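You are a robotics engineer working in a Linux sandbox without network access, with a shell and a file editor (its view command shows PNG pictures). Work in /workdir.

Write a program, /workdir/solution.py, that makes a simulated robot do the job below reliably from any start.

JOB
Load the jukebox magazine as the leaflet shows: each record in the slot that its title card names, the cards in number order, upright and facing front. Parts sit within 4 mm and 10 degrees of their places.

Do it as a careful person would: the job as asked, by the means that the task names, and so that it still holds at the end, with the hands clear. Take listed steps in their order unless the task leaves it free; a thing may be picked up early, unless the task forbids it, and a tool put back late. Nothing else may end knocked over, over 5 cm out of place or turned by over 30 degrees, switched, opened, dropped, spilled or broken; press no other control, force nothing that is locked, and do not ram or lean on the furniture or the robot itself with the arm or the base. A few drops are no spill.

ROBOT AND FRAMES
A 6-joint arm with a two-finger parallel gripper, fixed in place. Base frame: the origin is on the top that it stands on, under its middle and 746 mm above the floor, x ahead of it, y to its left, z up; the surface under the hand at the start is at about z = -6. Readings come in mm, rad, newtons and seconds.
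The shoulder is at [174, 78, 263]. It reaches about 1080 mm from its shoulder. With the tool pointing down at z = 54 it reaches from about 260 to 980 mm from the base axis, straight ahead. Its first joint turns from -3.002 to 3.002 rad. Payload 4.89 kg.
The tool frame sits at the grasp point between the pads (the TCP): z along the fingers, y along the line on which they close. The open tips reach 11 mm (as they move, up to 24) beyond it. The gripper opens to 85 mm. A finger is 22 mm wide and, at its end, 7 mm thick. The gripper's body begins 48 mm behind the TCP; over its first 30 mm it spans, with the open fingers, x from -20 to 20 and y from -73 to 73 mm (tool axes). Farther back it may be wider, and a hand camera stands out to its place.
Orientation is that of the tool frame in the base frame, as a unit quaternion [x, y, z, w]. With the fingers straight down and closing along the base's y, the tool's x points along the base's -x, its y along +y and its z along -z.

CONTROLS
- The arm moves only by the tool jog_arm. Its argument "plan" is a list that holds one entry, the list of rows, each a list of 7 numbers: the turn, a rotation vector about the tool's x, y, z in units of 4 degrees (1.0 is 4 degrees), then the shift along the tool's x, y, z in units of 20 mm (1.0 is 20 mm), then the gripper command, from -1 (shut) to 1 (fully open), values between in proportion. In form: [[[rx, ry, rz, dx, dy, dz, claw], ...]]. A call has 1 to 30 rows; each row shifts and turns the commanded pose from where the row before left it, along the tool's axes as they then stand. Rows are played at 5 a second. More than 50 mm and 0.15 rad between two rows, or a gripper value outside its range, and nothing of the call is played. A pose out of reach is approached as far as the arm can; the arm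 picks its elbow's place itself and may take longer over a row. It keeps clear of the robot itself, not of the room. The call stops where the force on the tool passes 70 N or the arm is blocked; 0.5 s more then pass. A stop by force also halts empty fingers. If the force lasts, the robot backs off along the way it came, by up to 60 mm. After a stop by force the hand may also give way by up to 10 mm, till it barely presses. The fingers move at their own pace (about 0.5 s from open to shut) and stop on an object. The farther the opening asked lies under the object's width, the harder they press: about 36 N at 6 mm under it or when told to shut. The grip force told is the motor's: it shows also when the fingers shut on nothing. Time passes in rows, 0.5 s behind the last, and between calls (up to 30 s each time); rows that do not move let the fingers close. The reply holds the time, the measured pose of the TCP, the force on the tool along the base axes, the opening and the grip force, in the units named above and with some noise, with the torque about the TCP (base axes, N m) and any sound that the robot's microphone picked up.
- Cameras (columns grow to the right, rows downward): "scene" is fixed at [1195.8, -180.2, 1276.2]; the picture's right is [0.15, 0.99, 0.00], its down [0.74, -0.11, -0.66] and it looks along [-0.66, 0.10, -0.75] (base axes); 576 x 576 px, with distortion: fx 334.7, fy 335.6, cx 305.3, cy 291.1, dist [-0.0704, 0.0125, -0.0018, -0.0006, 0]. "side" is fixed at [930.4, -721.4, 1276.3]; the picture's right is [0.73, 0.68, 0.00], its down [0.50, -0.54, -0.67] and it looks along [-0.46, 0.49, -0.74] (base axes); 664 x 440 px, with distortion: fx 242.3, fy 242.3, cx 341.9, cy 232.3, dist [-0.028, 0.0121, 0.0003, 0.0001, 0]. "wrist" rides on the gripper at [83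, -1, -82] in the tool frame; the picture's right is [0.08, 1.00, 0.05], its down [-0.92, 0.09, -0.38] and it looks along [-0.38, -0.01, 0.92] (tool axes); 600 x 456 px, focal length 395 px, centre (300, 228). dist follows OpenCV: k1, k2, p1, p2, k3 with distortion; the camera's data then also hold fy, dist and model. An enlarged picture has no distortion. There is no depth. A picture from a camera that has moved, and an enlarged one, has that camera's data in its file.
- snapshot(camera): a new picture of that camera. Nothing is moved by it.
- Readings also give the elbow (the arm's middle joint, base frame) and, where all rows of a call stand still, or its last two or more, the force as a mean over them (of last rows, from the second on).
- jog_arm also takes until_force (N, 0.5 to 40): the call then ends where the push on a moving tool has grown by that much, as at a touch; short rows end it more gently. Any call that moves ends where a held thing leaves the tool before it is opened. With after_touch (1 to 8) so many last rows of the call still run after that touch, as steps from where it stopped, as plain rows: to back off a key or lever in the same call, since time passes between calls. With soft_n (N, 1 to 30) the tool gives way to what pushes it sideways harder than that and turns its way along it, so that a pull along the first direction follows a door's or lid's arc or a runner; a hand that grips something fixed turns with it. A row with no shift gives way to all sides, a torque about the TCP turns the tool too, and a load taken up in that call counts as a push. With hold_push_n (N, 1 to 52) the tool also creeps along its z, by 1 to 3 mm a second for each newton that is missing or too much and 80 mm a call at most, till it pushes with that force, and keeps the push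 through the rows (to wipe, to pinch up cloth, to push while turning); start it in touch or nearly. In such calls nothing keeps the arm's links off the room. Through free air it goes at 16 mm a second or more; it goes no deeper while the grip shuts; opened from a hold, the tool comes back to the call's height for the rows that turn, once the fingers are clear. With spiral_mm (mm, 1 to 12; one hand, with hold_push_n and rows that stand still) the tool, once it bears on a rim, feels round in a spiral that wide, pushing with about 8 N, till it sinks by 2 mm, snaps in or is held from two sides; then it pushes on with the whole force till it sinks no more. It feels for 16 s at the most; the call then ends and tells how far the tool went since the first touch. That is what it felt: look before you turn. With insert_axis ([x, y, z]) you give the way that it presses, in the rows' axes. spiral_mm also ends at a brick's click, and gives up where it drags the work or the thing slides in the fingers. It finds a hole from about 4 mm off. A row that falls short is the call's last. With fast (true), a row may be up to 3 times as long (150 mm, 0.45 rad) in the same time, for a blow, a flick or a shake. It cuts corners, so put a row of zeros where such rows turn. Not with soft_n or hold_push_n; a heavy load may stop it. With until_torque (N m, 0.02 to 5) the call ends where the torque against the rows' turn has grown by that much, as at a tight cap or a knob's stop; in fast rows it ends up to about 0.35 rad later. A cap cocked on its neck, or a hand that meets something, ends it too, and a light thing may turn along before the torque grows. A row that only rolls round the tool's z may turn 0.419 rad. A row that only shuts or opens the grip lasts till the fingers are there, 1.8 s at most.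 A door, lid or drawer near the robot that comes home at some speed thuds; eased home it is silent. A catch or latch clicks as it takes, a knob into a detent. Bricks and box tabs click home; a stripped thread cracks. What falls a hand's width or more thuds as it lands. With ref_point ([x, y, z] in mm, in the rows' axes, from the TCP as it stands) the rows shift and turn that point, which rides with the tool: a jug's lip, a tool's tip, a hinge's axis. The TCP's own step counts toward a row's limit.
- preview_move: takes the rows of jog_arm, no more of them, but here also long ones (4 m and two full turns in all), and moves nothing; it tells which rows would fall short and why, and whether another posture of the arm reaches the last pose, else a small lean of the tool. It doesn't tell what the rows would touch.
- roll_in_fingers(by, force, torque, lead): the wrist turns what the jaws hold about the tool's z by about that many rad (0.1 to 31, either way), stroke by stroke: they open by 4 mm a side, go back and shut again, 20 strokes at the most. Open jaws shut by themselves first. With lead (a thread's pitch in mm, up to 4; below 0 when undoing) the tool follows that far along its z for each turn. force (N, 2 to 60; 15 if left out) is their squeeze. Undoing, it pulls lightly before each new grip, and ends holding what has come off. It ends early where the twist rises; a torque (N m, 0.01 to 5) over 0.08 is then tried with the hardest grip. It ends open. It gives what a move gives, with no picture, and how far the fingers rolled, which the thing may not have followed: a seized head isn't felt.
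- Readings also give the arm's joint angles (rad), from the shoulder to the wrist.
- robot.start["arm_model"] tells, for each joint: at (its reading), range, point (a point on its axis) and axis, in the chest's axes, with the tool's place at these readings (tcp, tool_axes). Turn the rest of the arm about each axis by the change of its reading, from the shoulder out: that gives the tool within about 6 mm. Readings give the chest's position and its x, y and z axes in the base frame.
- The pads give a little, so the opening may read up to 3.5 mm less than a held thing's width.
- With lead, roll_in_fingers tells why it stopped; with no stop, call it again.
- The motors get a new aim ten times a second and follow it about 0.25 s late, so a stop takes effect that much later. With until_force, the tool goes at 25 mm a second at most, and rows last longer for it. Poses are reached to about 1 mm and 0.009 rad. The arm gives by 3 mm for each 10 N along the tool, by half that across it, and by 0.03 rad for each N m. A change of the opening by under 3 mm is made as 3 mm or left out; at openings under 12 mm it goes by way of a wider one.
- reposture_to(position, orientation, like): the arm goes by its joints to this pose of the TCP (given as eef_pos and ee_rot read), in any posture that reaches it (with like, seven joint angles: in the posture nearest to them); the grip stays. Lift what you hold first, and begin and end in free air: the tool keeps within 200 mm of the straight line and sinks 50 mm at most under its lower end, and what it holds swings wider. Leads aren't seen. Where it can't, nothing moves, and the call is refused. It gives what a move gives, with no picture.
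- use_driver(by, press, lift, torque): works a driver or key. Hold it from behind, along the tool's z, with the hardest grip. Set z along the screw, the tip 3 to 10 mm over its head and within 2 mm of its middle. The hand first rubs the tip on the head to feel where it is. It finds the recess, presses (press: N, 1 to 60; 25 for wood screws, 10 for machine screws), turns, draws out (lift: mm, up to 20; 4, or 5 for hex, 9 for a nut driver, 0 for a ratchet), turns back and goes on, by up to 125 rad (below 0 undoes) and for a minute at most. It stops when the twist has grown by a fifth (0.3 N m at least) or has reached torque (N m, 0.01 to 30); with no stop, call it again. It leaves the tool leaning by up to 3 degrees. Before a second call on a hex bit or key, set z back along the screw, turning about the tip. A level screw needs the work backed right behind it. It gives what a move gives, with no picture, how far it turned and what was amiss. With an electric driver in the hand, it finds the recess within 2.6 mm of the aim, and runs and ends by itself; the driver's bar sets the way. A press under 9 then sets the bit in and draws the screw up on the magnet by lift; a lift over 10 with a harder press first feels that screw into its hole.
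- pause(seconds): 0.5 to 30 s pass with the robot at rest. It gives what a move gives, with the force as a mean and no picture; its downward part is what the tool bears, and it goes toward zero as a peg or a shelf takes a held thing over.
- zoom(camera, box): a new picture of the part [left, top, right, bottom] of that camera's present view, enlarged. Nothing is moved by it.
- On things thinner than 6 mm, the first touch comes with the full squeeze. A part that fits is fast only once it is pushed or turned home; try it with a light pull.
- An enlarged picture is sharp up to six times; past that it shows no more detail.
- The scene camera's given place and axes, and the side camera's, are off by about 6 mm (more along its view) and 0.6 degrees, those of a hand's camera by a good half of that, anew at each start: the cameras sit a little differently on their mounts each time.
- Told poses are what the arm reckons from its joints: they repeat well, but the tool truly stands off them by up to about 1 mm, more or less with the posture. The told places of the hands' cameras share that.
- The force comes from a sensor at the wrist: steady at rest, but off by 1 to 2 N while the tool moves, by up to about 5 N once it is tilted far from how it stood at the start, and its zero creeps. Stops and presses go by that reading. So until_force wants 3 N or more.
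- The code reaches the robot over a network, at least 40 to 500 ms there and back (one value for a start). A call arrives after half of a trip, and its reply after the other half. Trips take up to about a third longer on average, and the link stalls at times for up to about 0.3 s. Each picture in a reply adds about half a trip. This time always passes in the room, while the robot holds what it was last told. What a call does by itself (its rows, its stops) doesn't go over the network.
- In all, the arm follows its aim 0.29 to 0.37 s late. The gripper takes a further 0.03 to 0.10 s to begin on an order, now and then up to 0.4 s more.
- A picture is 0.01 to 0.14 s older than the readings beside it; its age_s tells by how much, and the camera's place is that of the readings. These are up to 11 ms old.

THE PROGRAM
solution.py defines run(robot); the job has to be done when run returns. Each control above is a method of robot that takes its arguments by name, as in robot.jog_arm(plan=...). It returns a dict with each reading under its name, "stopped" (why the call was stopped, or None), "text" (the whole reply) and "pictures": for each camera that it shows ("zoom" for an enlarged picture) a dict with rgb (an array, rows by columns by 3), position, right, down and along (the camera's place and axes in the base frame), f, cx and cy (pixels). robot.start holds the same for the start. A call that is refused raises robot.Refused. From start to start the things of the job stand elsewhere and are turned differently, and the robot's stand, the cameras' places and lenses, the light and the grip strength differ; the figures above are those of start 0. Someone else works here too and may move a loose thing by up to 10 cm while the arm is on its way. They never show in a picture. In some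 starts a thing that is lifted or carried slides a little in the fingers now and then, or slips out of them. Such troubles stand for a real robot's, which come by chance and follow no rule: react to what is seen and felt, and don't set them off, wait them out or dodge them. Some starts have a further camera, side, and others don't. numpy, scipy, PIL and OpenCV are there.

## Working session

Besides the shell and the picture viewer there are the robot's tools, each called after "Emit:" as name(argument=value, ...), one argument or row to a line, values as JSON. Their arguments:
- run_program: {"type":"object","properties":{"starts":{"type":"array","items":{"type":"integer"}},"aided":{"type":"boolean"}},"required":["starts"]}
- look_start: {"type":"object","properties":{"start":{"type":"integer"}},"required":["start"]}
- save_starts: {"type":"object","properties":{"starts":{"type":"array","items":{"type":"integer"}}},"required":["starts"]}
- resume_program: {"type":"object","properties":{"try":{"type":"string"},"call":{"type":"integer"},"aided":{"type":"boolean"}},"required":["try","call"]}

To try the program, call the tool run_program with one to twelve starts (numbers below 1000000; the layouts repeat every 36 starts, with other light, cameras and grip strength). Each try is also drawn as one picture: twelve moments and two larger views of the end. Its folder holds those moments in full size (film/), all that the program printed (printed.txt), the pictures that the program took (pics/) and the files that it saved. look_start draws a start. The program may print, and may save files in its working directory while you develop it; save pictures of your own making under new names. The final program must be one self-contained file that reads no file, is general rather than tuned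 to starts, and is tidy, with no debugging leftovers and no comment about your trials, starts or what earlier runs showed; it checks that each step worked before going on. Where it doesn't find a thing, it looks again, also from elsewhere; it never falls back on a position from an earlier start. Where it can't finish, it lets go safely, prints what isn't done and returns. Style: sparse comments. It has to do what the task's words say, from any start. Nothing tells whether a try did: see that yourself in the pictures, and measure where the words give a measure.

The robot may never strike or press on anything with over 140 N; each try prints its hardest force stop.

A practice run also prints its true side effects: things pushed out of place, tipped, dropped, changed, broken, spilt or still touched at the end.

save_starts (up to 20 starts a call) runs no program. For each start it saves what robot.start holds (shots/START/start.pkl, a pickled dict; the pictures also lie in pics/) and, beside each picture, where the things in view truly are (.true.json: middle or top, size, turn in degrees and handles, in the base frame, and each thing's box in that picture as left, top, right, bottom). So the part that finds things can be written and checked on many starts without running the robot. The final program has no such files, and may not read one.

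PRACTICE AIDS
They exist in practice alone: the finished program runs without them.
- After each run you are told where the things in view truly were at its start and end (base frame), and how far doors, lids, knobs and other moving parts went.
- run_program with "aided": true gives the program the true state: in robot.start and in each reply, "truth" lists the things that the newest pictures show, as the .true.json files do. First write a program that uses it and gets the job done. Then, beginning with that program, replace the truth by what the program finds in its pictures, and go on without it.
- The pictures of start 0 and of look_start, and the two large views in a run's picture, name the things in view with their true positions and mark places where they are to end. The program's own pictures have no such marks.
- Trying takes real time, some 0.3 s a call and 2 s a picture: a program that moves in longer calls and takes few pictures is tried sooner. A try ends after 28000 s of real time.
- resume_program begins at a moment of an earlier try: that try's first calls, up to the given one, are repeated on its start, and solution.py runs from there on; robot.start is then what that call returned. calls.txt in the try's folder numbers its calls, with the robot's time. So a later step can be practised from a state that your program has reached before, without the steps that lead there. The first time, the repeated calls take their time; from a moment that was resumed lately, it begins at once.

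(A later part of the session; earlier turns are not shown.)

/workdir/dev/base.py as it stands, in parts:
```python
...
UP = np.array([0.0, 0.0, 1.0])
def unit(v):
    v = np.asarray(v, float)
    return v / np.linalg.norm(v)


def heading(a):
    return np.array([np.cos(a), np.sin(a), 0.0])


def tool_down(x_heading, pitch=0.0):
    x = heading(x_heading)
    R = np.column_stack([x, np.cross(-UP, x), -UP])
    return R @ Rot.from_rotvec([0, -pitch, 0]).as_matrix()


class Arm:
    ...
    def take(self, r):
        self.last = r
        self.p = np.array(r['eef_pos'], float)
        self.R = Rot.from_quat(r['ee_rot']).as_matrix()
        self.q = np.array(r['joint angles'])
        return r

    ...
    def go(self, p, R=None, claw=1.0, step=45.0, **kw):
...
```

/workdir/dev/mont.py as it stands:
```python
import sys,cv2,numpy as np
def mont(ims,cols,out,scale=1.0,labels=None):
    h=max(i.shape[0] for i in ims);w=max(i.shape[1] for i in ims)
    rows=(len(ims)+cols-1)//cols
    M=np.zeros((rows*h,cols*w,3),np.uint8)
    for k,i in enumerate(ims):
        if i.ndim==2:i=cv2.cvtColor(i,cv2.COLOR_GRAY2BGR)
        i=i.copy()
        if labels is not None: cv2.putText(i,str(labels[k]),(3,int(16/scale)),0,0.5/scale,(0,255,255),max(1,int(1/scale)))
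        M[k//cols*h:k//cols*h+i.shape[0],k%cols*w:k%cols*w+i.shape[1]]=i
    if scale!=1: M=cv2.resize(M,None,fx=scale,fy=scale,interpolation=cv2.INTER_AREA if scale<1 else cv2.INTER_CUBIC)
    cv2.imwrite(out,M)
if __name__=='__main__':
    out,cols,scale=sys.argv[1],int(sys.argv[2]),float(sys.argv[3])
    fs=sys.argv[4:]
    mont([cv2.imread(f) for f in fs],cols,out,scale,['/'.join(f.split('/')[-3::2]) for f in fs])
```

View /workdir/dev/m1.png

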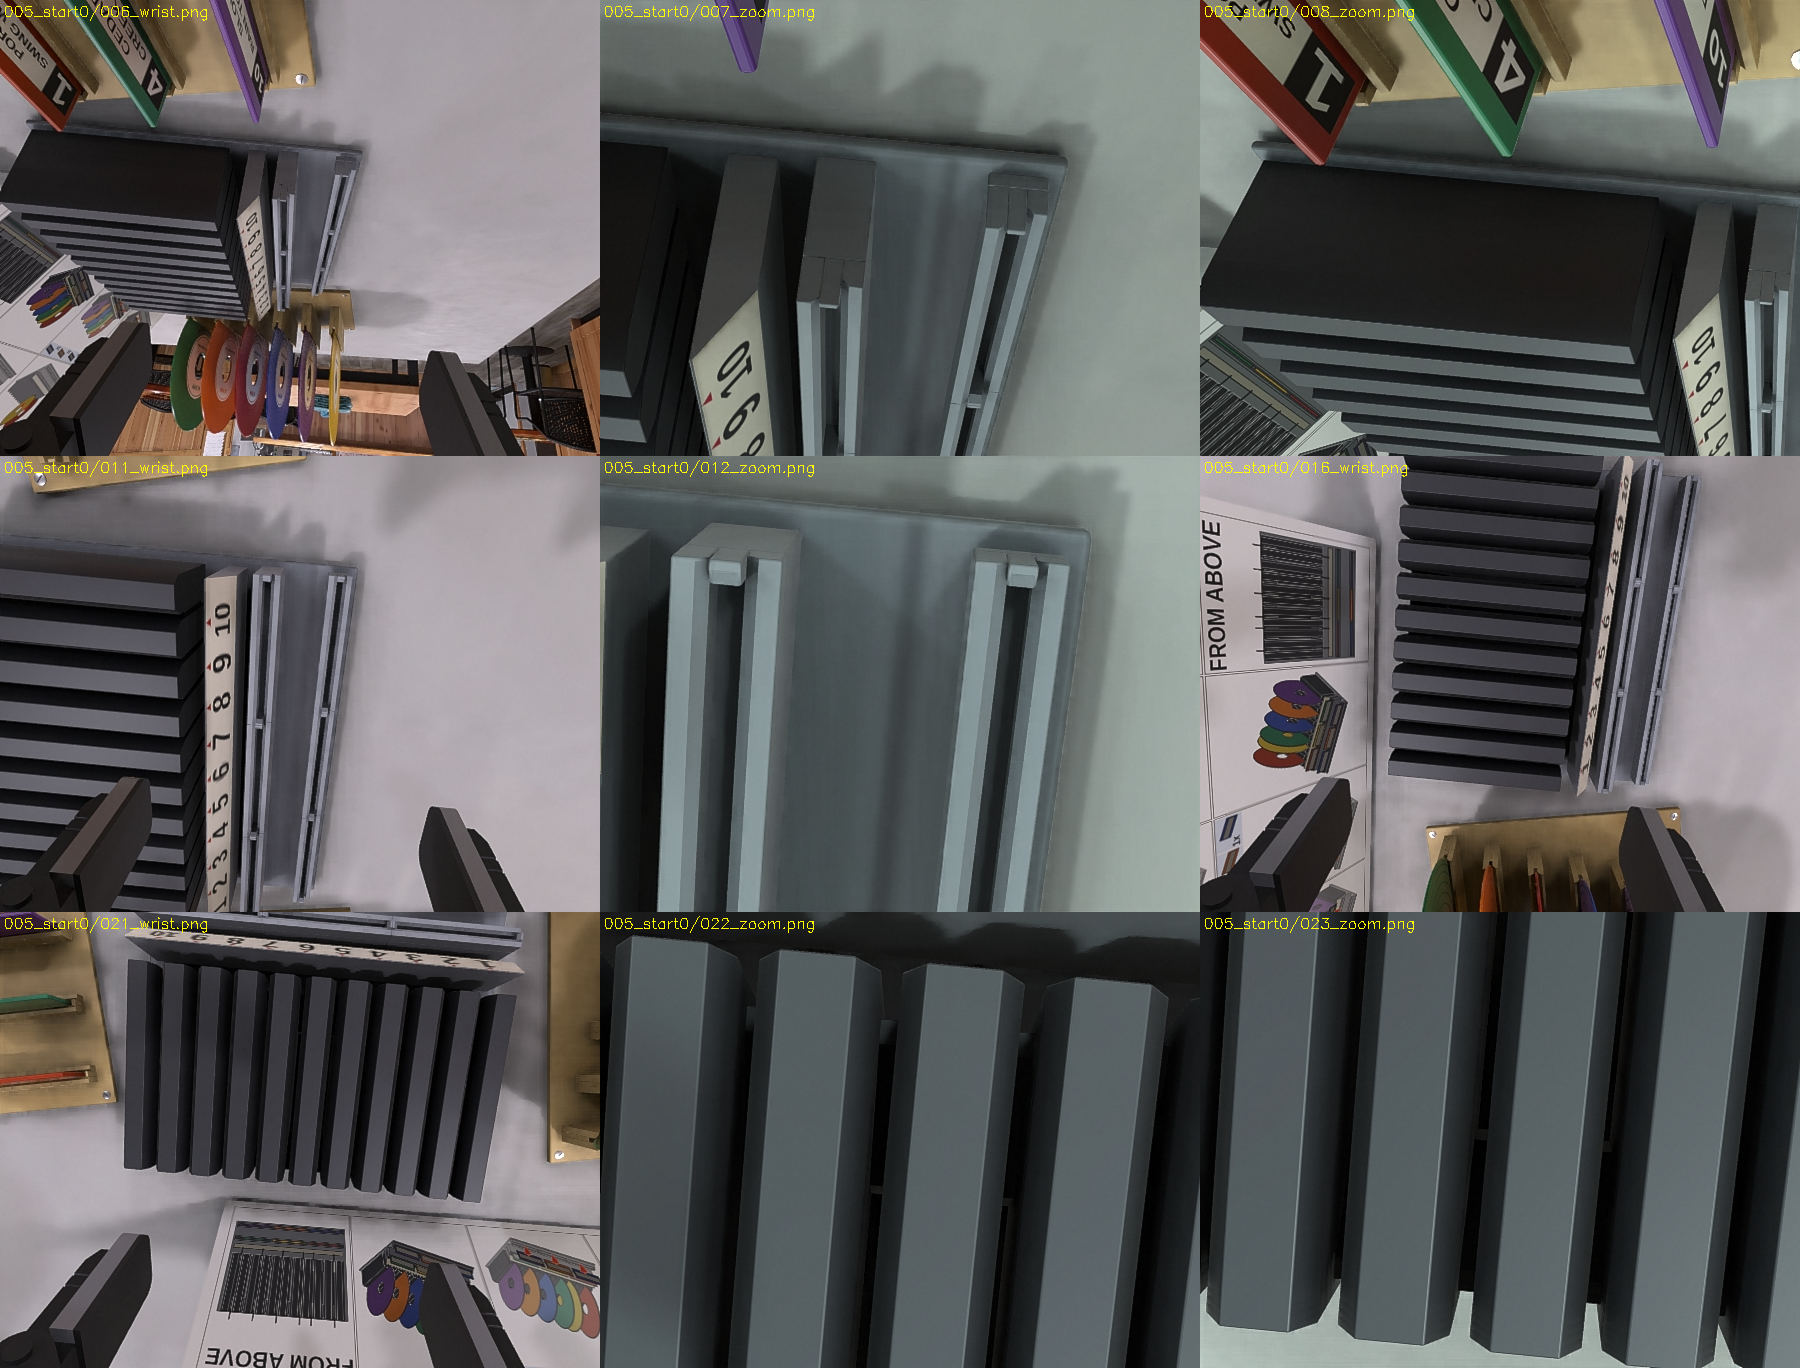

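```bash
cd /workdir && P=runs/005_start0/pics; python3 dev/mont.py dev/m1.png 3 0.9 $P/027_zoom.png $P/032_zoom.png $P/039_wrist.png $P/040_zoom.png $P/041_zoom.png $P/049_zoom.png
```

```text
(no output)
```

View /workdir/dev/m1.png

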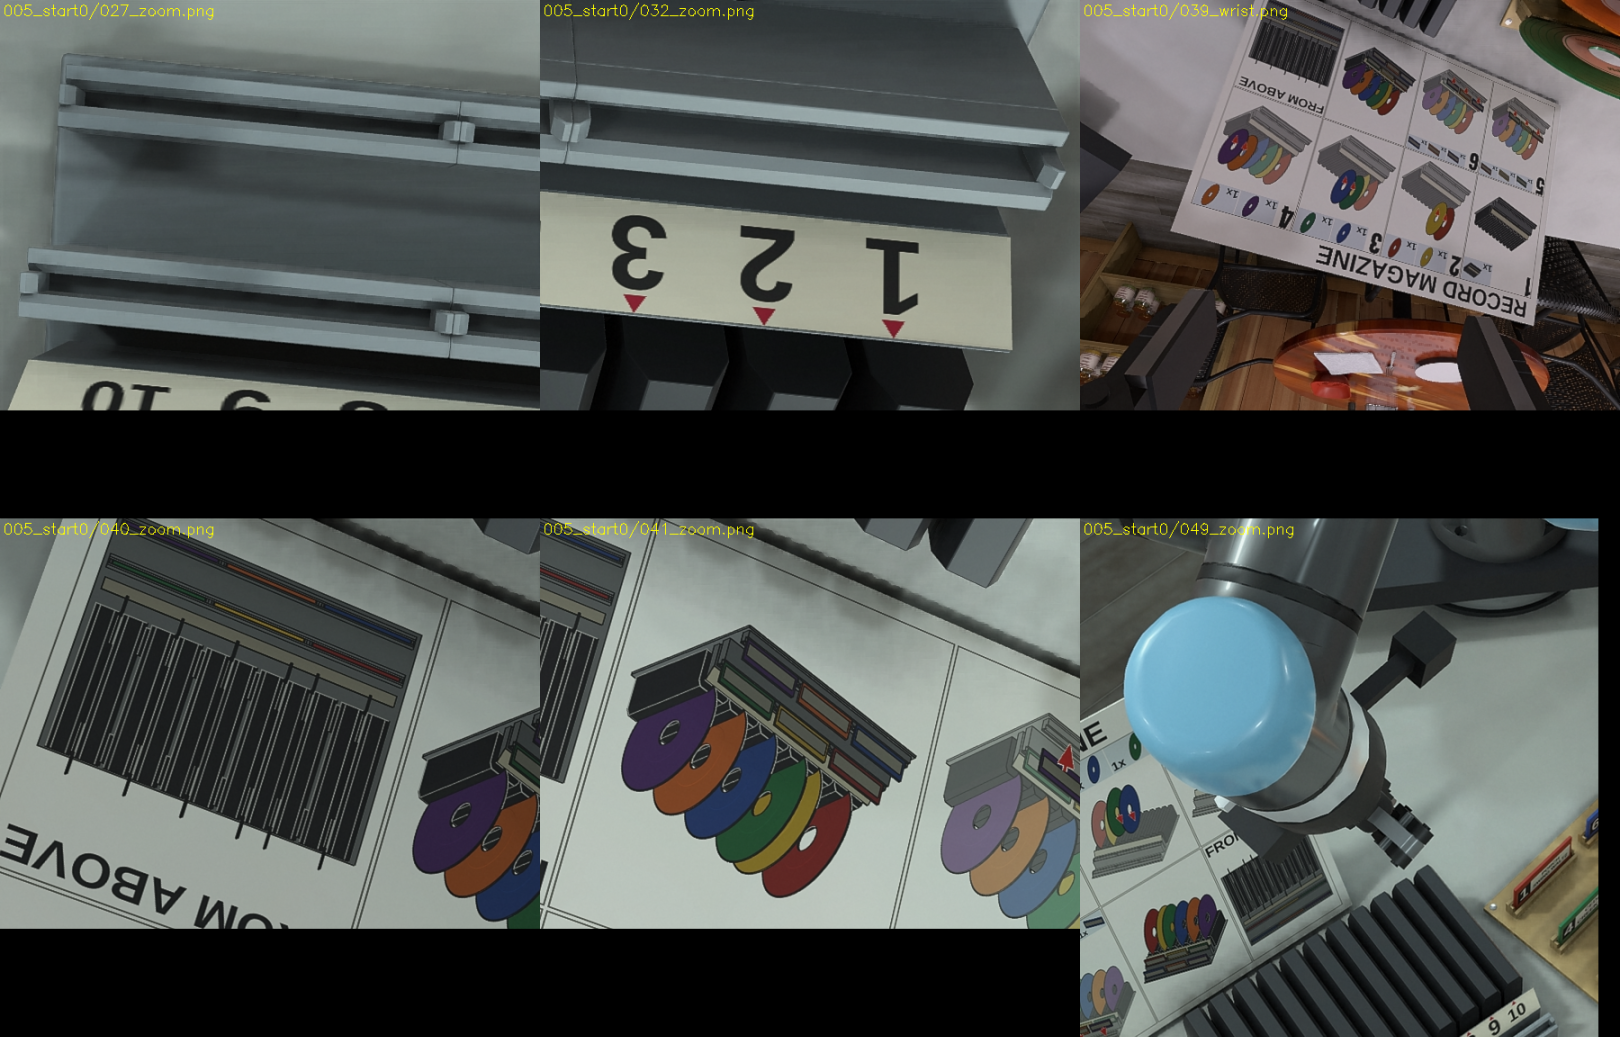

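```bash
cd /workdir && cat >> dev/base.py <<'E'


def proj(pic, P):
    d = np.asarray(P, float) - pic['position']
    x, y = d @ pic['right'] / (d @ pic['along']), d @ pic['down'] / (d @ pic['along'])
    if 'dist' in pic:
        k1, k2 = pic['dist'][:2]
        r2 = x * x + y * y
        x, y = x * (1 + k1 * r2 + k2 * r2 * r2), y * (1 + k1 * r2 + k2 * r2 * r2)
    return np.array([pic['cx'] + pic['f'] * x, pic['cy'] + pic['f'] * y])
E
cat dev/base.py > solution.py; cat >> solution.py <<'E'


def run(robot):
    T = {t['name']: t for t in robot.start['truth']}
    a = Arm(robot)
    w = robot.start['pictures']['wrist']
    cam_t = a.R.T @ (w['position'] - a.p); cam_a = a.R.T @ w['along']; cam_d = a.R.T @ w['down']
    print(cam_t.round(1), cam_a.round(3), cam_d.round(3), w['f'], list(robot.start['pictures']))
    def look(target, head, pitch, dist, zooms=(), claw=1):
        R = tool_down(head, pitch)
        ray = R @ unit(cam_a - 0.15 * cam_d)
        a.go(target - ray * dist - R @ cam_t, R, claw)
        r = robot.snapshot(camera='wrist')
        T.update({t['name']: t for t in r['truth']})
        pic = r['pictures']['wrist']
        for P, k in zooms:
            u, v = proj(pic, P)
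            u = np.clip(u, 300 / k, 600 - 300 / k); v = np.clip(v, 228 / k, 456 - 228 / k)
            robot.zoom(camera='wrist', box=[u - 300 / k, v - 228 / k, u + 300 / k, v + 228 / k])
    cc = np.mean([t['centre'] for n, t in T.items() if n.endswith('card')], 0)
    rc = np.mean([t['centre'] for n, t in T.items() if n.endswith('record')], 0)
    cy = np.arctan2(*(cc - rc)[1::-1]) + 0.08
    a.go([a.p[0], a.p[1], 400])
    a.go([*cc[:2], 400], tool_down(np.pi / 2))
    look(cc, cy - np.pi / 2, 0.4, 300, [(cc, 2)])
    look((cc + rc) / 2 + heading(cy + np.pi / 2) * 300 + 60 * UP, cy - np.pi / 2, 0.5, 430)
    sc = robot.start['pictures']['scene']
    if sc['f'] > 640:
        P = np.array([700, 50, 480.0])
        d = unit(sc['position'] - P)
        h = np.arctan2(d[1], d[0])
        for R, claws in ((tool_down(h), (-1, -0.7)), (tool_down(h + np.pi / 2), (-0.9,)), (tool_down(h + np.pi), (-0.93,))):
            for claw in claws:
                a.go(P, R, claw)
                a.go(P, R, claw)
                print(a.p, a.last['ee_rot'], a.last['grip_width'])
                u, v = proj(sc, a.p - a.R[:, 2] * 90)
                robot.zoom(camera='scene', box=[u - 90, v - 90, u + 90, v + 90])
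E
```

```text
(no output)
```

Emit:
run_program(
  starts=[8,3,1010],
  aided=true,
)

```text
start 8: the program ran to its end; ended at 28 s after 19 calls; force stops 0; side effects: none; picture: runs/006_start8/film.png
truly, at the start (base frame, mm): red record middle [809.0, 156.0, 88.0], turned 176.0 degrees; red title card middle [313.0, 193.0, 19.0], turned 176.0 degrees; yellow record middle [843.0, 265.0, 88.0], turned 176.0 degrees; yellow title card middle [223.0, 301.0, 19.0], turned 176.0 degrees; green record middle [786.0, 83.0, 88.0], turned 176.0 degrees; green title card middle [316.0, 244.0, 19.0], turned 176.0 degrees; blue record middle [820.0, 192.0, 88.0], turned 176.0 degrees; blue title card middle [217.0, 199.0, 19.0], turned 176.0 degrees; orange record middle [797.0, 119.0, 88.0], turned 176.0 degrees; orange title card middle [220.0, 250.0, 19.0], turned 176.0 degrees; purple record middle [832.0, 228.0, 88.0], turned 176.0 degrees; purple title card middle [319.0, 295.0, 19.0], turned 176.0 degrees; magazine leaflet middle [571.0, -129.0, 128.0], turned 171.0 degrees
truly, at the end (base frame, mm): red record middle [809.0, 156.0, 88.0], turned 176.0 degrees; red title card middle [313.0, 193.0, 19.0], turned 176.0 degrees; yellow record middle [843.0, 265.0, 88.0], turned 176.0 degrees; yellow title card middle [223.0, 301.0, 19.0], turned 176.0 degrees; green record middle [786.0, 83.0, 88.0], turned 176.0 degrees; green title card middle [316.0, 244.0, 19.0], turned 176.0 degrees; blue record middle [820.0, 192.0, 88.0], turned 176.0 degrees; blue title card middle [217.0, 199.0, 19.0], turned 176.0 degrees; orange record middle [797.0, 119.0, 88.0], turned 176.0 degrees; orange title card middle [220.0, 250.0, 19.0],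 turned 176.0 degrees; purple record middle [832.0, 228.0, 88.0], turned 176.0 degrees; purple title card middle [319.0, 295.0, 19.0], turned 176.0 degrees
[ 76.   -3.9 -79.4] [-0.445  0.022  0.895] [-0.896  0.006 -0.445] 348.4 ['scene', 'wrist', 'side']
[699.2  50.2 480.2] [0.987, 0.162, 0.0, -0.002] 0.0
[700.6  49.6 479.9] [0.986, 0.166, 0.0, 0.004] 12.9
[699.8  50.1 480. ] [0.583, 0.812, 0.002, -0.001] 4.0
[699.7  50.2 479.9] [-0.162, 0.987, -0.001, 0.0] 4.0

start 3: the program ran to its end; ended at 11 s after 7 calls; force stops 0; side effects: none; picture: runs/006_start3/film.png
truly, at the start (base frame, mm): red record middle [278.0, -755.0, 103.0], turned 85.0 degrees; red title card middle [321.0, -268.0, 23.0], turned 85.0 degrees; yellow record middle [404.0, -798.0, 103.0], turned 85.0 degrees; yellow title card middle [448.0, -167.0, 23.0], turned 85.0 degrees; green record middle [194.0, -727.0, 103.0], turned 85.0 degrees; green title card middle [380.0, -273.0, 23.0], turned 85.0 degrees; blue record middle [320.0, -769.0, 103.0], turned 85.0 degrees; blue title card middle [330.0, -157.0, 23.0], turned 85.0 degrees; orange record middle [362.0, -784.0, 103.0], turned -95.0 degrees; orange title card middle [389.0, -162.0, 23.0], turned 85.0 degrees; purple record middle [236.0, -741.0, 103.0], turned -95.0 degrees; purple title card middle [439.0, -278.0, 23.0], turned 85.0 degrees; record magazine middle [327.0, -493.0, 28.0], turned 80.0 degrees
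truly, at the end (base frame, mm): red record middle [278.0, -755.0, 103.0], turned 85.0 degrees; red title card middle [321.0, -268.0, 23.0], turned 85.0 degrees; yellow record middle [404.0, -798.0, 103.0], turned 85.0 degrees; yellow title card middle [448.0, -167.0, 23.0], turned 85.0 degrees; green record middle [194.0, -727.0, 103.0], turned 85.0 degrees; green title card middle [380.0, -273.0, 23.0], turned 85.0 degrees; blue record middle [320.0, -769.0, 103.0], turned 85.0 degrees; blue title card middle [330.0, -157.0, 23.0], turned 85.0 degrees; orange record middle [362.0, -784.0, 103.0], turned -95.0 degrees; orange title card middle [389.0, -162.0, 23.0], turned 85.0 degrees; purple record middle [236.0, -741.0, 103.0], turned -95.0 degrees; purple title card middle [439.0, -278.0, 23.0], turned 85.0 degrees; record magazine middle [327.0, -493.0, 28.0], turned 80.0 degrees; magazine leaflet middle [-28.0, -534.0, 128.0], turned 86.0 degrees
[ 76.7  -2.  -80.6] [-0.447 -0.043  0.894] [-0.888 -0.097 -0.449] 381.1 ['scene', 'wrist', 'side']

start 1010: the program ran to its end; ended at 14 s after 7 calls; force stops 0; side effects: none; picture: runs/006_start1010/film.png
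truly, at the start (base frame, mm): red record middle [287.0, -821.0, 103.0], turned 90.0 degrees; red title card middle [294.0, -332.0, 23.0], turned 90.0 degrees; yellow record middle [416.0, -855.0, 103.0], turned 90.0 degrees; yellow title card middle [412.0, -222.0, 23.0], turned 90.0 degrees; green record middle [201.0, -799.0, 103.0], turned 90.0 degrees; green title card middle [353.0, -333.0, 23.0], turned 90.0 degrees; blue record middle [330.0, -832.0, 103.0], turned 90.0 degrees; blue title card middle [295.0, -221.0, 23.0], turned 90.0 degrees; orange record middle [245.0, -810.0, 103.0], turned 90.0 degrees; orange title card middle [353.0, -221.0, 23.0], turned 90.0 degrees; purple record middle [372.0, -843.0, 103.0], turned 90.0 degrees; purple title card middle [412.0, -333.0, 23.0], turned 90.0 degrees; record magazine middle [314.0, -554.0, 29.0], turned 83.0 degrees
truly, at the end (base frame, mm): red record middle [287.0, -821.0, 103.0], turned 90.0 degrees; red title card middle [294.0, -332.0, 23.0], turned 90.0 degrees; yellow record middle [416.0, -855.0, 103.0], turned 90.0 degrees; yellow title card middle [412.0, -222.0, 23.0], turned 90.0 degrees; green record middle [201.0, -799.0, 103.0], turned 90.0 degrees; green title card middle [353.0, -333.0, 23.0], turned 90.0 degrees; blue record middle [330.0, -832.0, 103.0], turned 90.0 degrees; blue title card middle [295.0, -221.0, 23.0], turned 90.0 degrees; orange record middle [245.0, -810.0, 103.0], turned 90.0 degrees; orange title card middle [353.0, -221.0, 23.0], turned 90.0 degrees; purple record middle [372.0, -843.0, 103.0], turned 90.0 degrees; purple title card middle [412.0, -333.0, 23.0], turned 90.0 degrees; magazine leaflet middle [31.0, -584.0, 122.0], turned 94.0 degrees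; record magazine middle [314.0, -554.0, 29.0], turned 83.0 degrees
[ 81.5   1.4 -80.5] [-0.415 -0.038  0.909] [-0.908  0.072 -0.412] 407.5 ['scene', 'wrist', 'side']
```

```bash
cd /workdir && ls runs/006_start8/pics/*.png | xargs -n1 basename | tr '\n' ' '; python3 dev/mont.py dev/m1.png 3 0.8 $(for s in 8 3 1010; do ls runs/006_start$s/pics/*zoom.png | head -1; done) $(for s in 8 3 1010; do ls runs/006_start$s/pics/*wrist.png | tail -1; done); python3 dev/mont.py dev/m2.png 3 1 $(ls runs/006_start8/pics/*zoom.png | tail -4 | head -3)
```

```text
000_scene.png 000_side.png 000_wrist.png 005_wrist.png 006_zoom.png 008_wrist.png 012_zoom.png 015_zoom.png 019_zoom.png 023_zoom.png 
```

View /workdir/dev/m1.png

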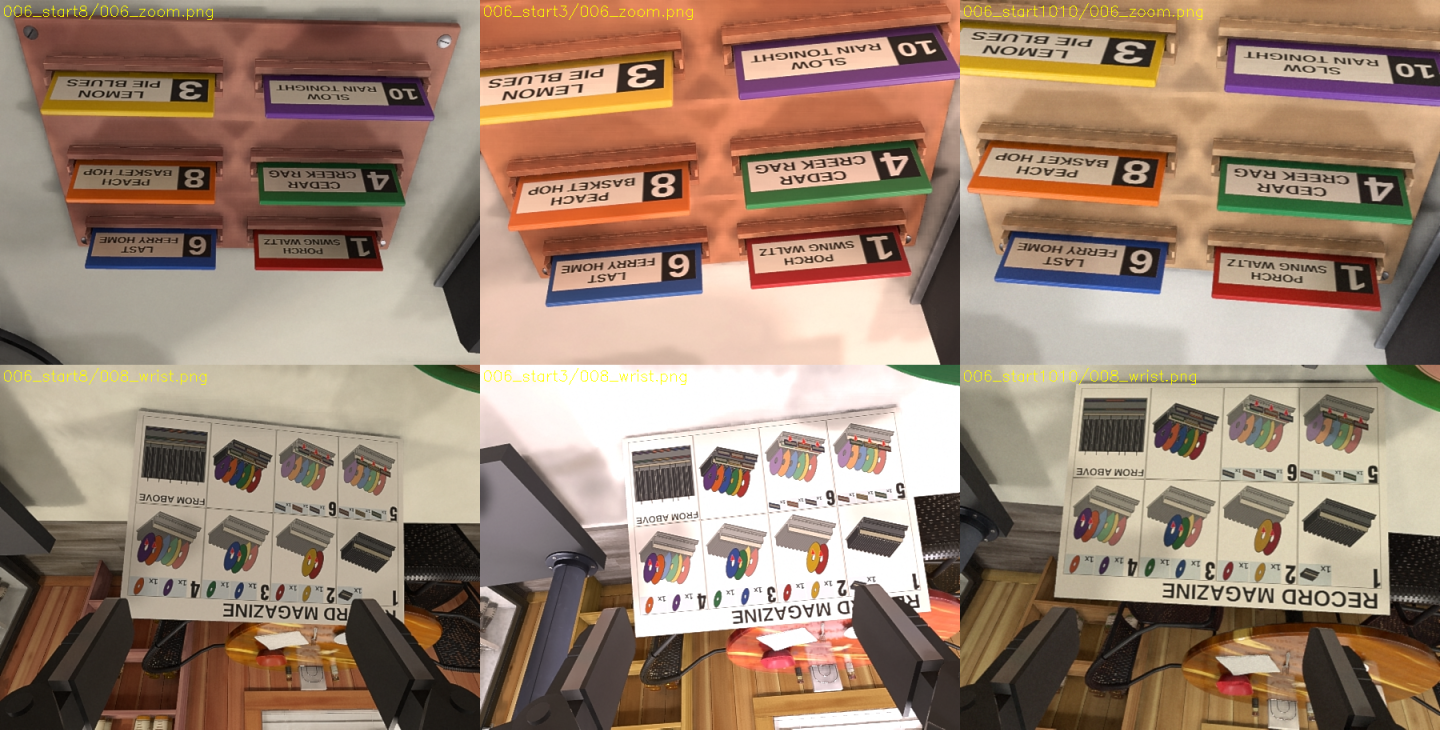

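View /workdir/dev/m2.png

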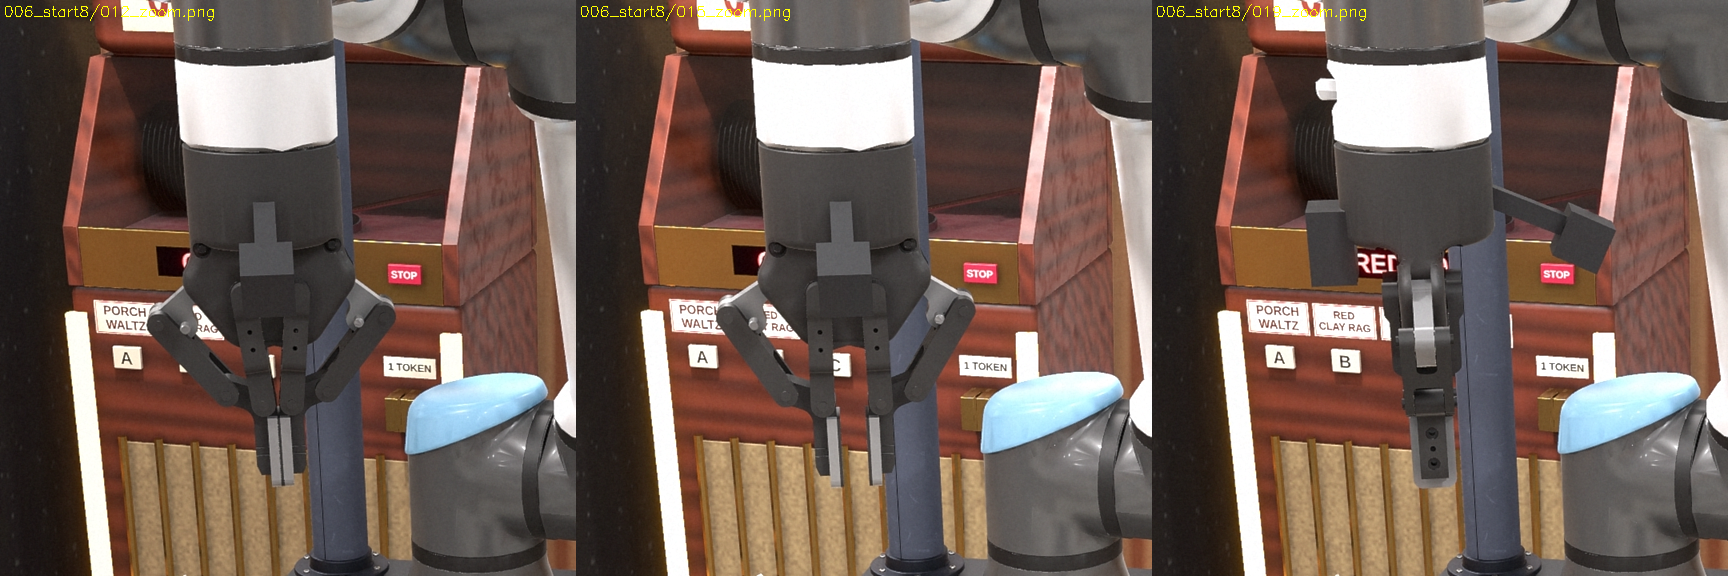

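```bash
cd /workdir && cat > dev/io_.py <<'E'
import json,cv2,numpy as np,glob,sys
sys.path.insert(0,'/workdir/dev')
from mont import mont
def load(f):
    d=json.load(open(f[:-4]+'.json'))
    for k in('position','right','down','along','dist'):
        if k in d:d[k]=np.array(d[k],float)
    d['rgb']=cv2.imread(f)[:,:,::-1].copy();d['name']=f
    return d
E
cat > dev/geo1.py <<'E'
from io_ import *
from base import *
from scipy.optimize import least_squares
fs=[f for r in('004','005') for f in sorted(glob.glob(f'/workdir/runs/{r}_start0/pics/*.png')) if '000_' not in f][:-3]
c=np.array([603,-179,-6.]);yaw=np.radians(118)
def blobs(p):
    im=p['rgb'].astype(float)+8
    red=np.log(im[...,0]/im[...,1])
    m=(red>0.45).astype(np.uint8)
    n,lab,st,ce=cv2.connectedComponentsWithStats(m)
    k=p['f']/395
    out=[]
    for i in range(1,n):
        if 3*k*k<st[i,4]<60*k*k: out.append(ce[i])
    return np.array(out).reshape(-1,2)
def cam(p,m):
    R=np.column_stack([p['right'],p['down'],p['along']]);u,_,vt=np.linalg.svd(R);R=u@vt
    return p['position']+R@m[:3],R@Rot.from_rotvec(m[3:]).as_matrix()
def pr(p,m,P):
    o,R=cam(p,m);d=(P-o)@R
    return d[...,:2]/d[...,2:]*p['f']+[p['cx'],p['cy']]
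def tri(x):
    X,Y=heading(x[3]),heading(x[3]+np.pi/2)
    return x[:3]+np.outer((np.arange(10)-4.5)*x[4],X)
if __name__=='__main__':
    pics=[load(f) for f in fs]
    B=[blobs(p) for p in pics]
    x=np.r_[c-52*heading(yaw+np.pi/2)+[0,0,56],yaw,23.3,np.zeros(6)]
    for thr in(12,8,4,2):
        obs=[]
        for p,b in zip(pics,B):
            if len(b)==0: continue
            uv=pr(p,x[5:],tri(x))
            for k in range(10):
                d=np.linalg.norm(b-uv[k],axis=1)
                if d.min()<thr*p['f']/395: obs.append((p,k,b[d.argmin()]))
        res=lambda x:np.r_[np.concatenate([(pr(p,x[5:],tri(x)[k])-b)/np.sqrt(p['f']/395) for p,k,b in obs]),x[5:8]/10,x[8:]/0.02]
        s=least_squares(res,x,loss='soft_l1',f_scale=0.5,x_scale='jac');x=s.x
        print(len(obs),np.sqrt(np.mean(s.fun**2)),x[:3].round(2),np.degrees(x[3]),x[4],x[5:8].round(2),np.degrees(x[8:]).round(2))
    d=x[:3]-c;print(d@heading(x[3]),d@heading(x[3]+np.pi/2),d[2])
    for p in pics:
        r=[pr(p,x[5:],tri(x)[k])-b for q,k,b in obs if q is p]
        if r: print(p['name'][-30:],len(r),np.mean(r,0).round(2),np.std(r,0).round(2))
    np.save('/workdir/dev/x0.npy',x)
E
cd dev && python3 geo1.py
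```

```text
12 0.17907989090557289 [-17921917.85  -9342632.2  -11777932.16] 117.94274134794374 1877036.4509443897 [ 0. -0.  0.] [-0.    0.09  0.1 ]
16 0.16353321052610392 [-26182880.12 -13669976.99 -17213449.6 ] 117.81128931487349 2739448.3282250958 [0. 0. 0.] [-0.01  0.15  0.16]
16 0.16353300746627158 [-53752116.14 -28063248.83 -35337945.74] 117.8112890558869 5623853.086273541 [ 0. -0.  0.] [-0.01  0.15  0.16]
16 0.16353289494166226 [-1.28943602e+08 -6.73190160e+07 -8.47701390e+07] 117.81128912655636 13490689.873072019 [-0.  0.  0.] [-0.01  0.15  0.16]
617551.9646492328 145458077.83528417 -84770133.04215463
/004_start0/pics/013_wrist.png 10 [0.17 0.08] [0.14 0.12]
s/004_start0/pics/014_zoom.png 6 [-0.27 -0.12] [0.12 0.05]
```

```bash
cd /workdir/dev && cat > t.py <<'E'
from geo1 import *
pics=[load(f) for f in fs];B=[blobs(p) for p in pics]
best=[]
for dy in np.arange(-70,-30,2):
  for dz in np.arange(40,80,2):
    x=np.r_[c+dy*heading(yaw+np.pi/2)+[0,0,dz],yaw,23.3,np.zeros(6)]
    s=0
    for p,b in zip(pics,B):
        if len(b)==0: continue
        d=np.linalg.norm(pr(p,x[5:],tri(x))[:,None]-b[None],axis=2).min(1)/(p['f']/395)
        s+=np.exp(-d**2/100).sum()
    best.append((s,dy,dz))
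print(sorted(best)[-3:])
x=np.r_[c+max(best)[1]*heading(yaw+np.pi/2)+[0,0,max(best)[2]],yaw,23.3,np.zeros(6)]
for p,b in zip(pics,B):
    if len(b)==0: continue
    D=pr(p,x[5:],tri(x))[:,None]-b[None];i=np.linalg.norm(D,axis=2).argmin(1)
    print(p['name'][-14:],len(b),(D[np.arange(10),i]/(p['f']/395)).round(0)[::3].tolist())
E
python3 t.py
```

```text
[(np.float64(37.32712780912988), np.int64(-38), np.int64(54)), (np.float64(38.358889624862876), np.int64(-36), np.int64(54)), (np.float64(38.66043874471315), np.int64(-38), np.int64(56))]
/005_wrist.png 38 [[-105.0, 49.0], [-84.0, -148.0], [138.0, -53.0], [82.0, 24.0]]
/007_wrist.png 41 [[-216.0, -87.0], [-60.0, -292.0], [-183.0, -306.0], [-306.0, -319.0]]
s/009_zoom.png 14 [[-69.0, -240.0], [-191.0, -254.0], [-314.0, -267.0], [-437.0, -281.0]]
s/010_zoom.png 3 [[49.0, -395.0], [48.0, -391.0], [-75.0, -405.0], [-199.0, -419.0]]
s/011_zoom.png 5 [[-126.0, -337.0], [-249.0, -351.0], [-372.0, -364.0], [-495.0, -378.0]]
/013_wrist.png 15 [[6.0, 2.0], [6.0, 1.0], [6.0, 1.0], [6.0, 1.0]]
s/014_zoom.png 6 [[136.0, 14.0], [38.0, 4.0], [5.0, 1.0], [5.0, 1.0]]
/017_wrist.png 2 [[704.0, 99.0], [612.0, 75.0], [514.0, 51.0], [408.0, 24.0]]
/006_wrist.png 90 [[-42.0, -15.0], [-46.0, -35.0], [-51.0, -61.0], [-59.0, -100.0]]
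s/007_zoom.png 1 [[19.0, 83.0], [16.0, 64.0], [10.0, 37.0], [3.0, -2.0]]
s/008_zoom.png 5 [[19.0, 83.0], [16.0, 64.0], [10.0, 37.0], [3.0, -2.0]]
/011_wrist.png 7 [[3.0, 78.0], [3.0, 1.0], [3.0, 1.0], [3.0, 1.0]]
/016_wrist.png 5 [[6.0, -134.0], [19.0, -221.0], [262.0, -23.0], [277.0, -128.0]]
/021_wrist.png 7 [[-30.0, -282.0], [-141.0, -292.0], [215.0, -130.0], [104.0, -140.0]]
/026_wrist.png 15 [[104.0, 15.0], [9.0, 6.0], [8.0, 5.0], [7.0, 6.0]]
/031_wrist.png 18 [[7.0, -0.0], [6.0, 0.0], [6.0, -0.0], [5.0, 0.0]]
s/032_zoom.png 3 [[6.0, -0.0], [-30.0, -4.0], [-138.0, -14.0], [-246.0, -25.0]]
s/033_zoom.png 4 [[114.0, 10.0], [5.0, -1.0], [5.0, -0.0], [-102.0, -11.0]]
s/034_zoom.png 4 [[221.0, 21.0], [113.0, 10.0], [5.0, -0.0], [5.0, -0.0]]
/039_wrist.png 133 [[-44.0, -227.0], [-139.0, -290.0], [-117.0, -423.0], [-242.0, -506.0]]
s/040_zoom.png 1 [[227.0, -238.0], [131.0, -301.0], [23.0, -373.0], [-103.0, -456.0]]
s/041_zoom.png 4 [[87.0, -288.0], [129.0, -302.0], [20.0, -374.0], [-105.0, -457.0]]
```

```bash
cd /workdir/dev && sed -i 's/c-52\*heading(yaw+np.pi\/2)+\[0,0,56\]/c-38*heading(yaw+np.pi\/2)+[0,0,55]/; s/x\[5:8\]\/10,x\[8:\]\/0.02\]/x[5:8]\/10,x[8:]\/0.02,(x[4]-23.3)\/3]/; s/red>0.45/red>0.33/' geo1.py && python3 geo1.py
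cat > geo2.py <<'E'
from geo1 import *
x=np.load('x0.npy')
X,Y=heading(x[3]),heading(x[3]+np.pi/2)
def P(n): 
    r,k=n.split('/');return load(glob.glob(f'/workdir/runs/{r}_start0/pics/{k}_*.png')[0])
def ray(p,uv):
    o,R=cam(p,x[5:]);d=R@np.array([(uv[0]-p['cx'])/p['f'],(uv[1]-p['cy'])/p['f'],1])
    M=np.array([X,Y,UP]);return M@(o-x[:3]),M@d
def hit(p,uv,ax,val):
    o,d=ray(p,uv);return (o+d*(val-o[ax])/d[ax]).round(1)
def rect(p,ax,val,r0,r1,k=6):
    a=np.arange(r0[0],r0[1],1/k);b=np.arange(r1[1],r1[0],-1/k)
    A,B=np.meshgrid(a,b);L=[A,B];L.insert(ax,A*0+val)
    W=x[:3]+np.stack(L,-1)@np.array([X,Y,UP])
    uv=pr(p,x[5:],W).astype(np.float32)
    im=cv2.remap(p['rgb'][...,::-1],uv[...,0],uv[...,1],cv2.INTER_CUBIC)
    im=(255*(im/255.)**0.6).astype(np.uint8)
    for t in range(int(np.ceil(r0[0]/10))*10,int(r0[1]),10):
        u=int((t-r0[0])*k);cv2.putText(im,str(t),(u-8,12),0,0.35,(0,255,255))
        for s in range(int(np.ceil(r1[0]/10))*10,int(r1[1]),10):
            v=int((r1[1]-s)*k);cv2.drawMarker(im,(u,v),(0,255,255),cv2.MARKER_CROSS,5);cv2.putText(im,str(s),(0,v+3),0,0.35,(0,255,255))
    return im
if __name__=='__main__':
    mont([rect(P('005/007'),0,128,(-85,25),(-60,15),8),rect(P('005/008'),0,128,(-40,170),(-60,15),4)],2,'m1.png')
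E
python3 geo2.py
```

```text
58 2.0726534130932373 [ 637.84 -160.86   53.63] 118.04282865302426 23.511246356786156 [ 1.62  2.12 -6.63] [ 0.09  0.44 -0.06]
57 0.3268989822650637 [ 637.88 -160.79   53.66] 118.04277396810424 23.501154973456348 [ 1.85  2.15 -6.58] [ 0.1   0.39 -0.07]
57 0.32689898564039327 [ 637.88 -160.79   53.66] 118.0427740202021 23.50115497398514 [ 1.85  2.15 -6.58] [ 0.1   0.39 -0.07]
57 0.32689898564039327 [ 637.88 -160.79   53.66] 118.0427740202021 23.50115497398514 [ 1.85  2.15 -6.58] [ 0.1   0.39 -0.07]
-0.32377149773299807 -39.342739004898256 59.65939030244714
/004_start0/pics/013_wrist.png 10 [0.4  0.32] [0.1  0.18]
s/004_start0/pics/014_zoom.png 6 [ 0.01 -0.5 ] [0.1  0.09]
s/005_start0/pics/007_zoom.png 2 [-1.49  1.13] [0.11 0.03]
s/005_start0/pics/008_zoom.png 1 [-1.05  0.89] [0. 0.]
/005_start0/pics/011_wrist.png 9 [ 0.16 -0.11] [0.09 0.2 ]
/005_start0/pics/026_wrist.png 8 [-0.02  0.12] [0.26 0.14]
/005_start0/pics/031_wrist.png 10 [0.29 0.33] [0.2  0.13]
s/005_start0/pics/032_zoom.png 3 [-0.48 -0.17] [0.13 0.  ]
s/005_start0/pics/033_zoom.png 4 [-0.41 -0.54] [0.05 0.04]
s/005_start0/pics/034_zoom.png 4 [-0.47 -0.56] [0.03 0.04]
```

View /workdir/dev/m1.png

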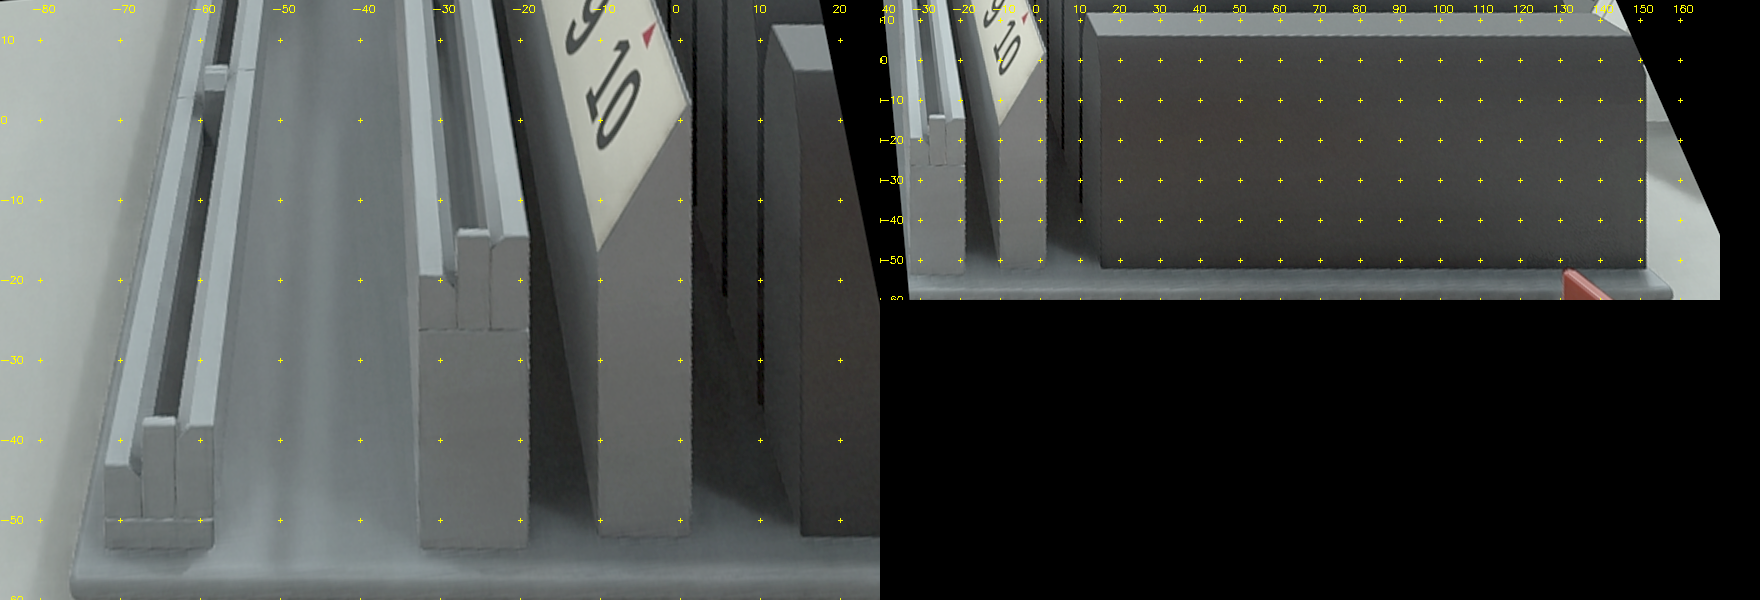

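```bash
cd /workdir && cat dev/base.py > solution.py; cat >> solution.py <<'E'


def run(robot):
    np.set_printoptions(suppress=True, precision=2, linewidth=200)
    T = {t['name']: t for t in robot.start['truth']}
    a = Arm(robot)
    c = np.array(T['purple title card']['centre']); yaw = np.radians(T['purple title card']['yaw'])
    def show(tag, P, R):
        r = a.last
        print(tag, r['clock'], a.p - P, np.degrees(Rot.from_matrix(a.R @ R.T).as_rotvec()), r['contact_force'], r['ft_torque'], r['grip_width'], r['grip_force'], r['stopped'], [l for l in r['text'].split('\n') if not l.startswith(('clock', 'eef', 'ee_', 'contact_force:', 'ft_', 'grip_', 'joint', 'elbow', 'chest'))])
    a.go([a.p[0], a.p[1], 400])
    R = tool_down(yaw)
    for P in (c + [0, 0, 300], c + [30, 20, 100]):
        a.go(P, R); show('go', P, R)
        a.take(robot.pause(seconds=0.5)); show('pause', P, R)
        a.take(robot.jog_arm(plan=[[[0] * 6 + [1]] * 2])); show('zero', P, R)
        a.take(robot.jog_arm(plan=[[[0] * 6 + [1]] * 2])); show('zero', P, R)
        for i in range(3):
            a.go(P, R); show('corr', P, R)
    P = c + [0, 0, 18.5 + 24 - 13]
    a.go(P + 30 * UP, R, -0.5); show('go', P + 30 * UP, R)
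    robot.snapshot(camera='wrist')
    a.go(P, R, -0.5, step=8); show('go', P, R)
    a.go(P, R, -0.5, step=8); show('go', P, R)
    a.take(robot.jog_arm(plan=[[[0] * 6 + [-1]]])); show('shut', P, R)
    a.take(robot.pause(seconds=0.5)); show('pause', P, R)
    a.go(P + 60 * UP, R, -1, step=8); show('go', P + 60 * UP, R)
    a.take(robot.pause(seconds=0.5)); show('pause', P + 60 * UP, R)
    r = robot.snapshot(camera='wrist'); print([t for t in r['truth'] if t['name'] == 'purple title card'], a.p)
    robot.zoom(camera='wrist', box=[220, 170, 380, 370])
    a.go(P + 10 * UP, R, -1, step=8); show('go', P, R)
    a.go(P - 5 * UP, R, -1, step=1, until_force=3); show('touch', P, R)
    a.take(robot.pause(seconds=0.5)); show('pause', P, R)
    a.take(robot.jog_arm(plan=[[[0] * 6 + [-1]] * 2])); show('zero', P, R)
    a.take(robot.jog_arm(plan=[[[0] * 6 + [-0.7]]])); show('open', P, R)
    a.go(P + 60 * UP, R, -0.7, step=8); show('go', P + 60 * UP, R)
    a.take(robot.jog_arm(plan=[[[0] * 6 + [-1]]])); show('shut', P, R)
    r = robot.zoom(camera='wrist', box=[0, 0, 600, 456]); print(r['text'], [t for t in r['truth'] if t['name'] == 'purple title card'], a.p)
    a.go([a.p[0], a.p[1], 300], R, -0.4)
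    c = np.array(T['red record']['centre'])
    R = tool_down(yaw, 0.35)
    P = c - R[:, 2] * (85 + 24 - 22)
    a.go(P - R[:, 2] * 60, R, -0.4); show('go', P, R)
    robot.snapshot(camera='wrist')
    a.go(P, R, -0.4, step=10); show('go', P, R)
    a.take(robot.pause(seconds=0.5)); show('pause', P, R)
    a.take(robot.jog_arm(plan=[[[0] * 6 + [-1]]])); show('shut', P, R)
    a.take(robot.pause(seconds=0.5)); show('pause', P, R)
    a.go(P + 100 * UP, R, -1, step=10); show('go', P + 100 * UP, R)
    a.take(robot.pause(seconds=0.5)); show('pause', P + 100 * UP, R)
    r = robot.snapshot(camera='wrist'); print([t for t in r['truth'] if t['name'] == 'red record'], a.p)
    u, v = proj(robot.start['pictures']['side'], c)
    robot.zoom(camera='side', box=[u - 60, v - 50, u + 60, v + 30])
E
```

```text
(no output)
```

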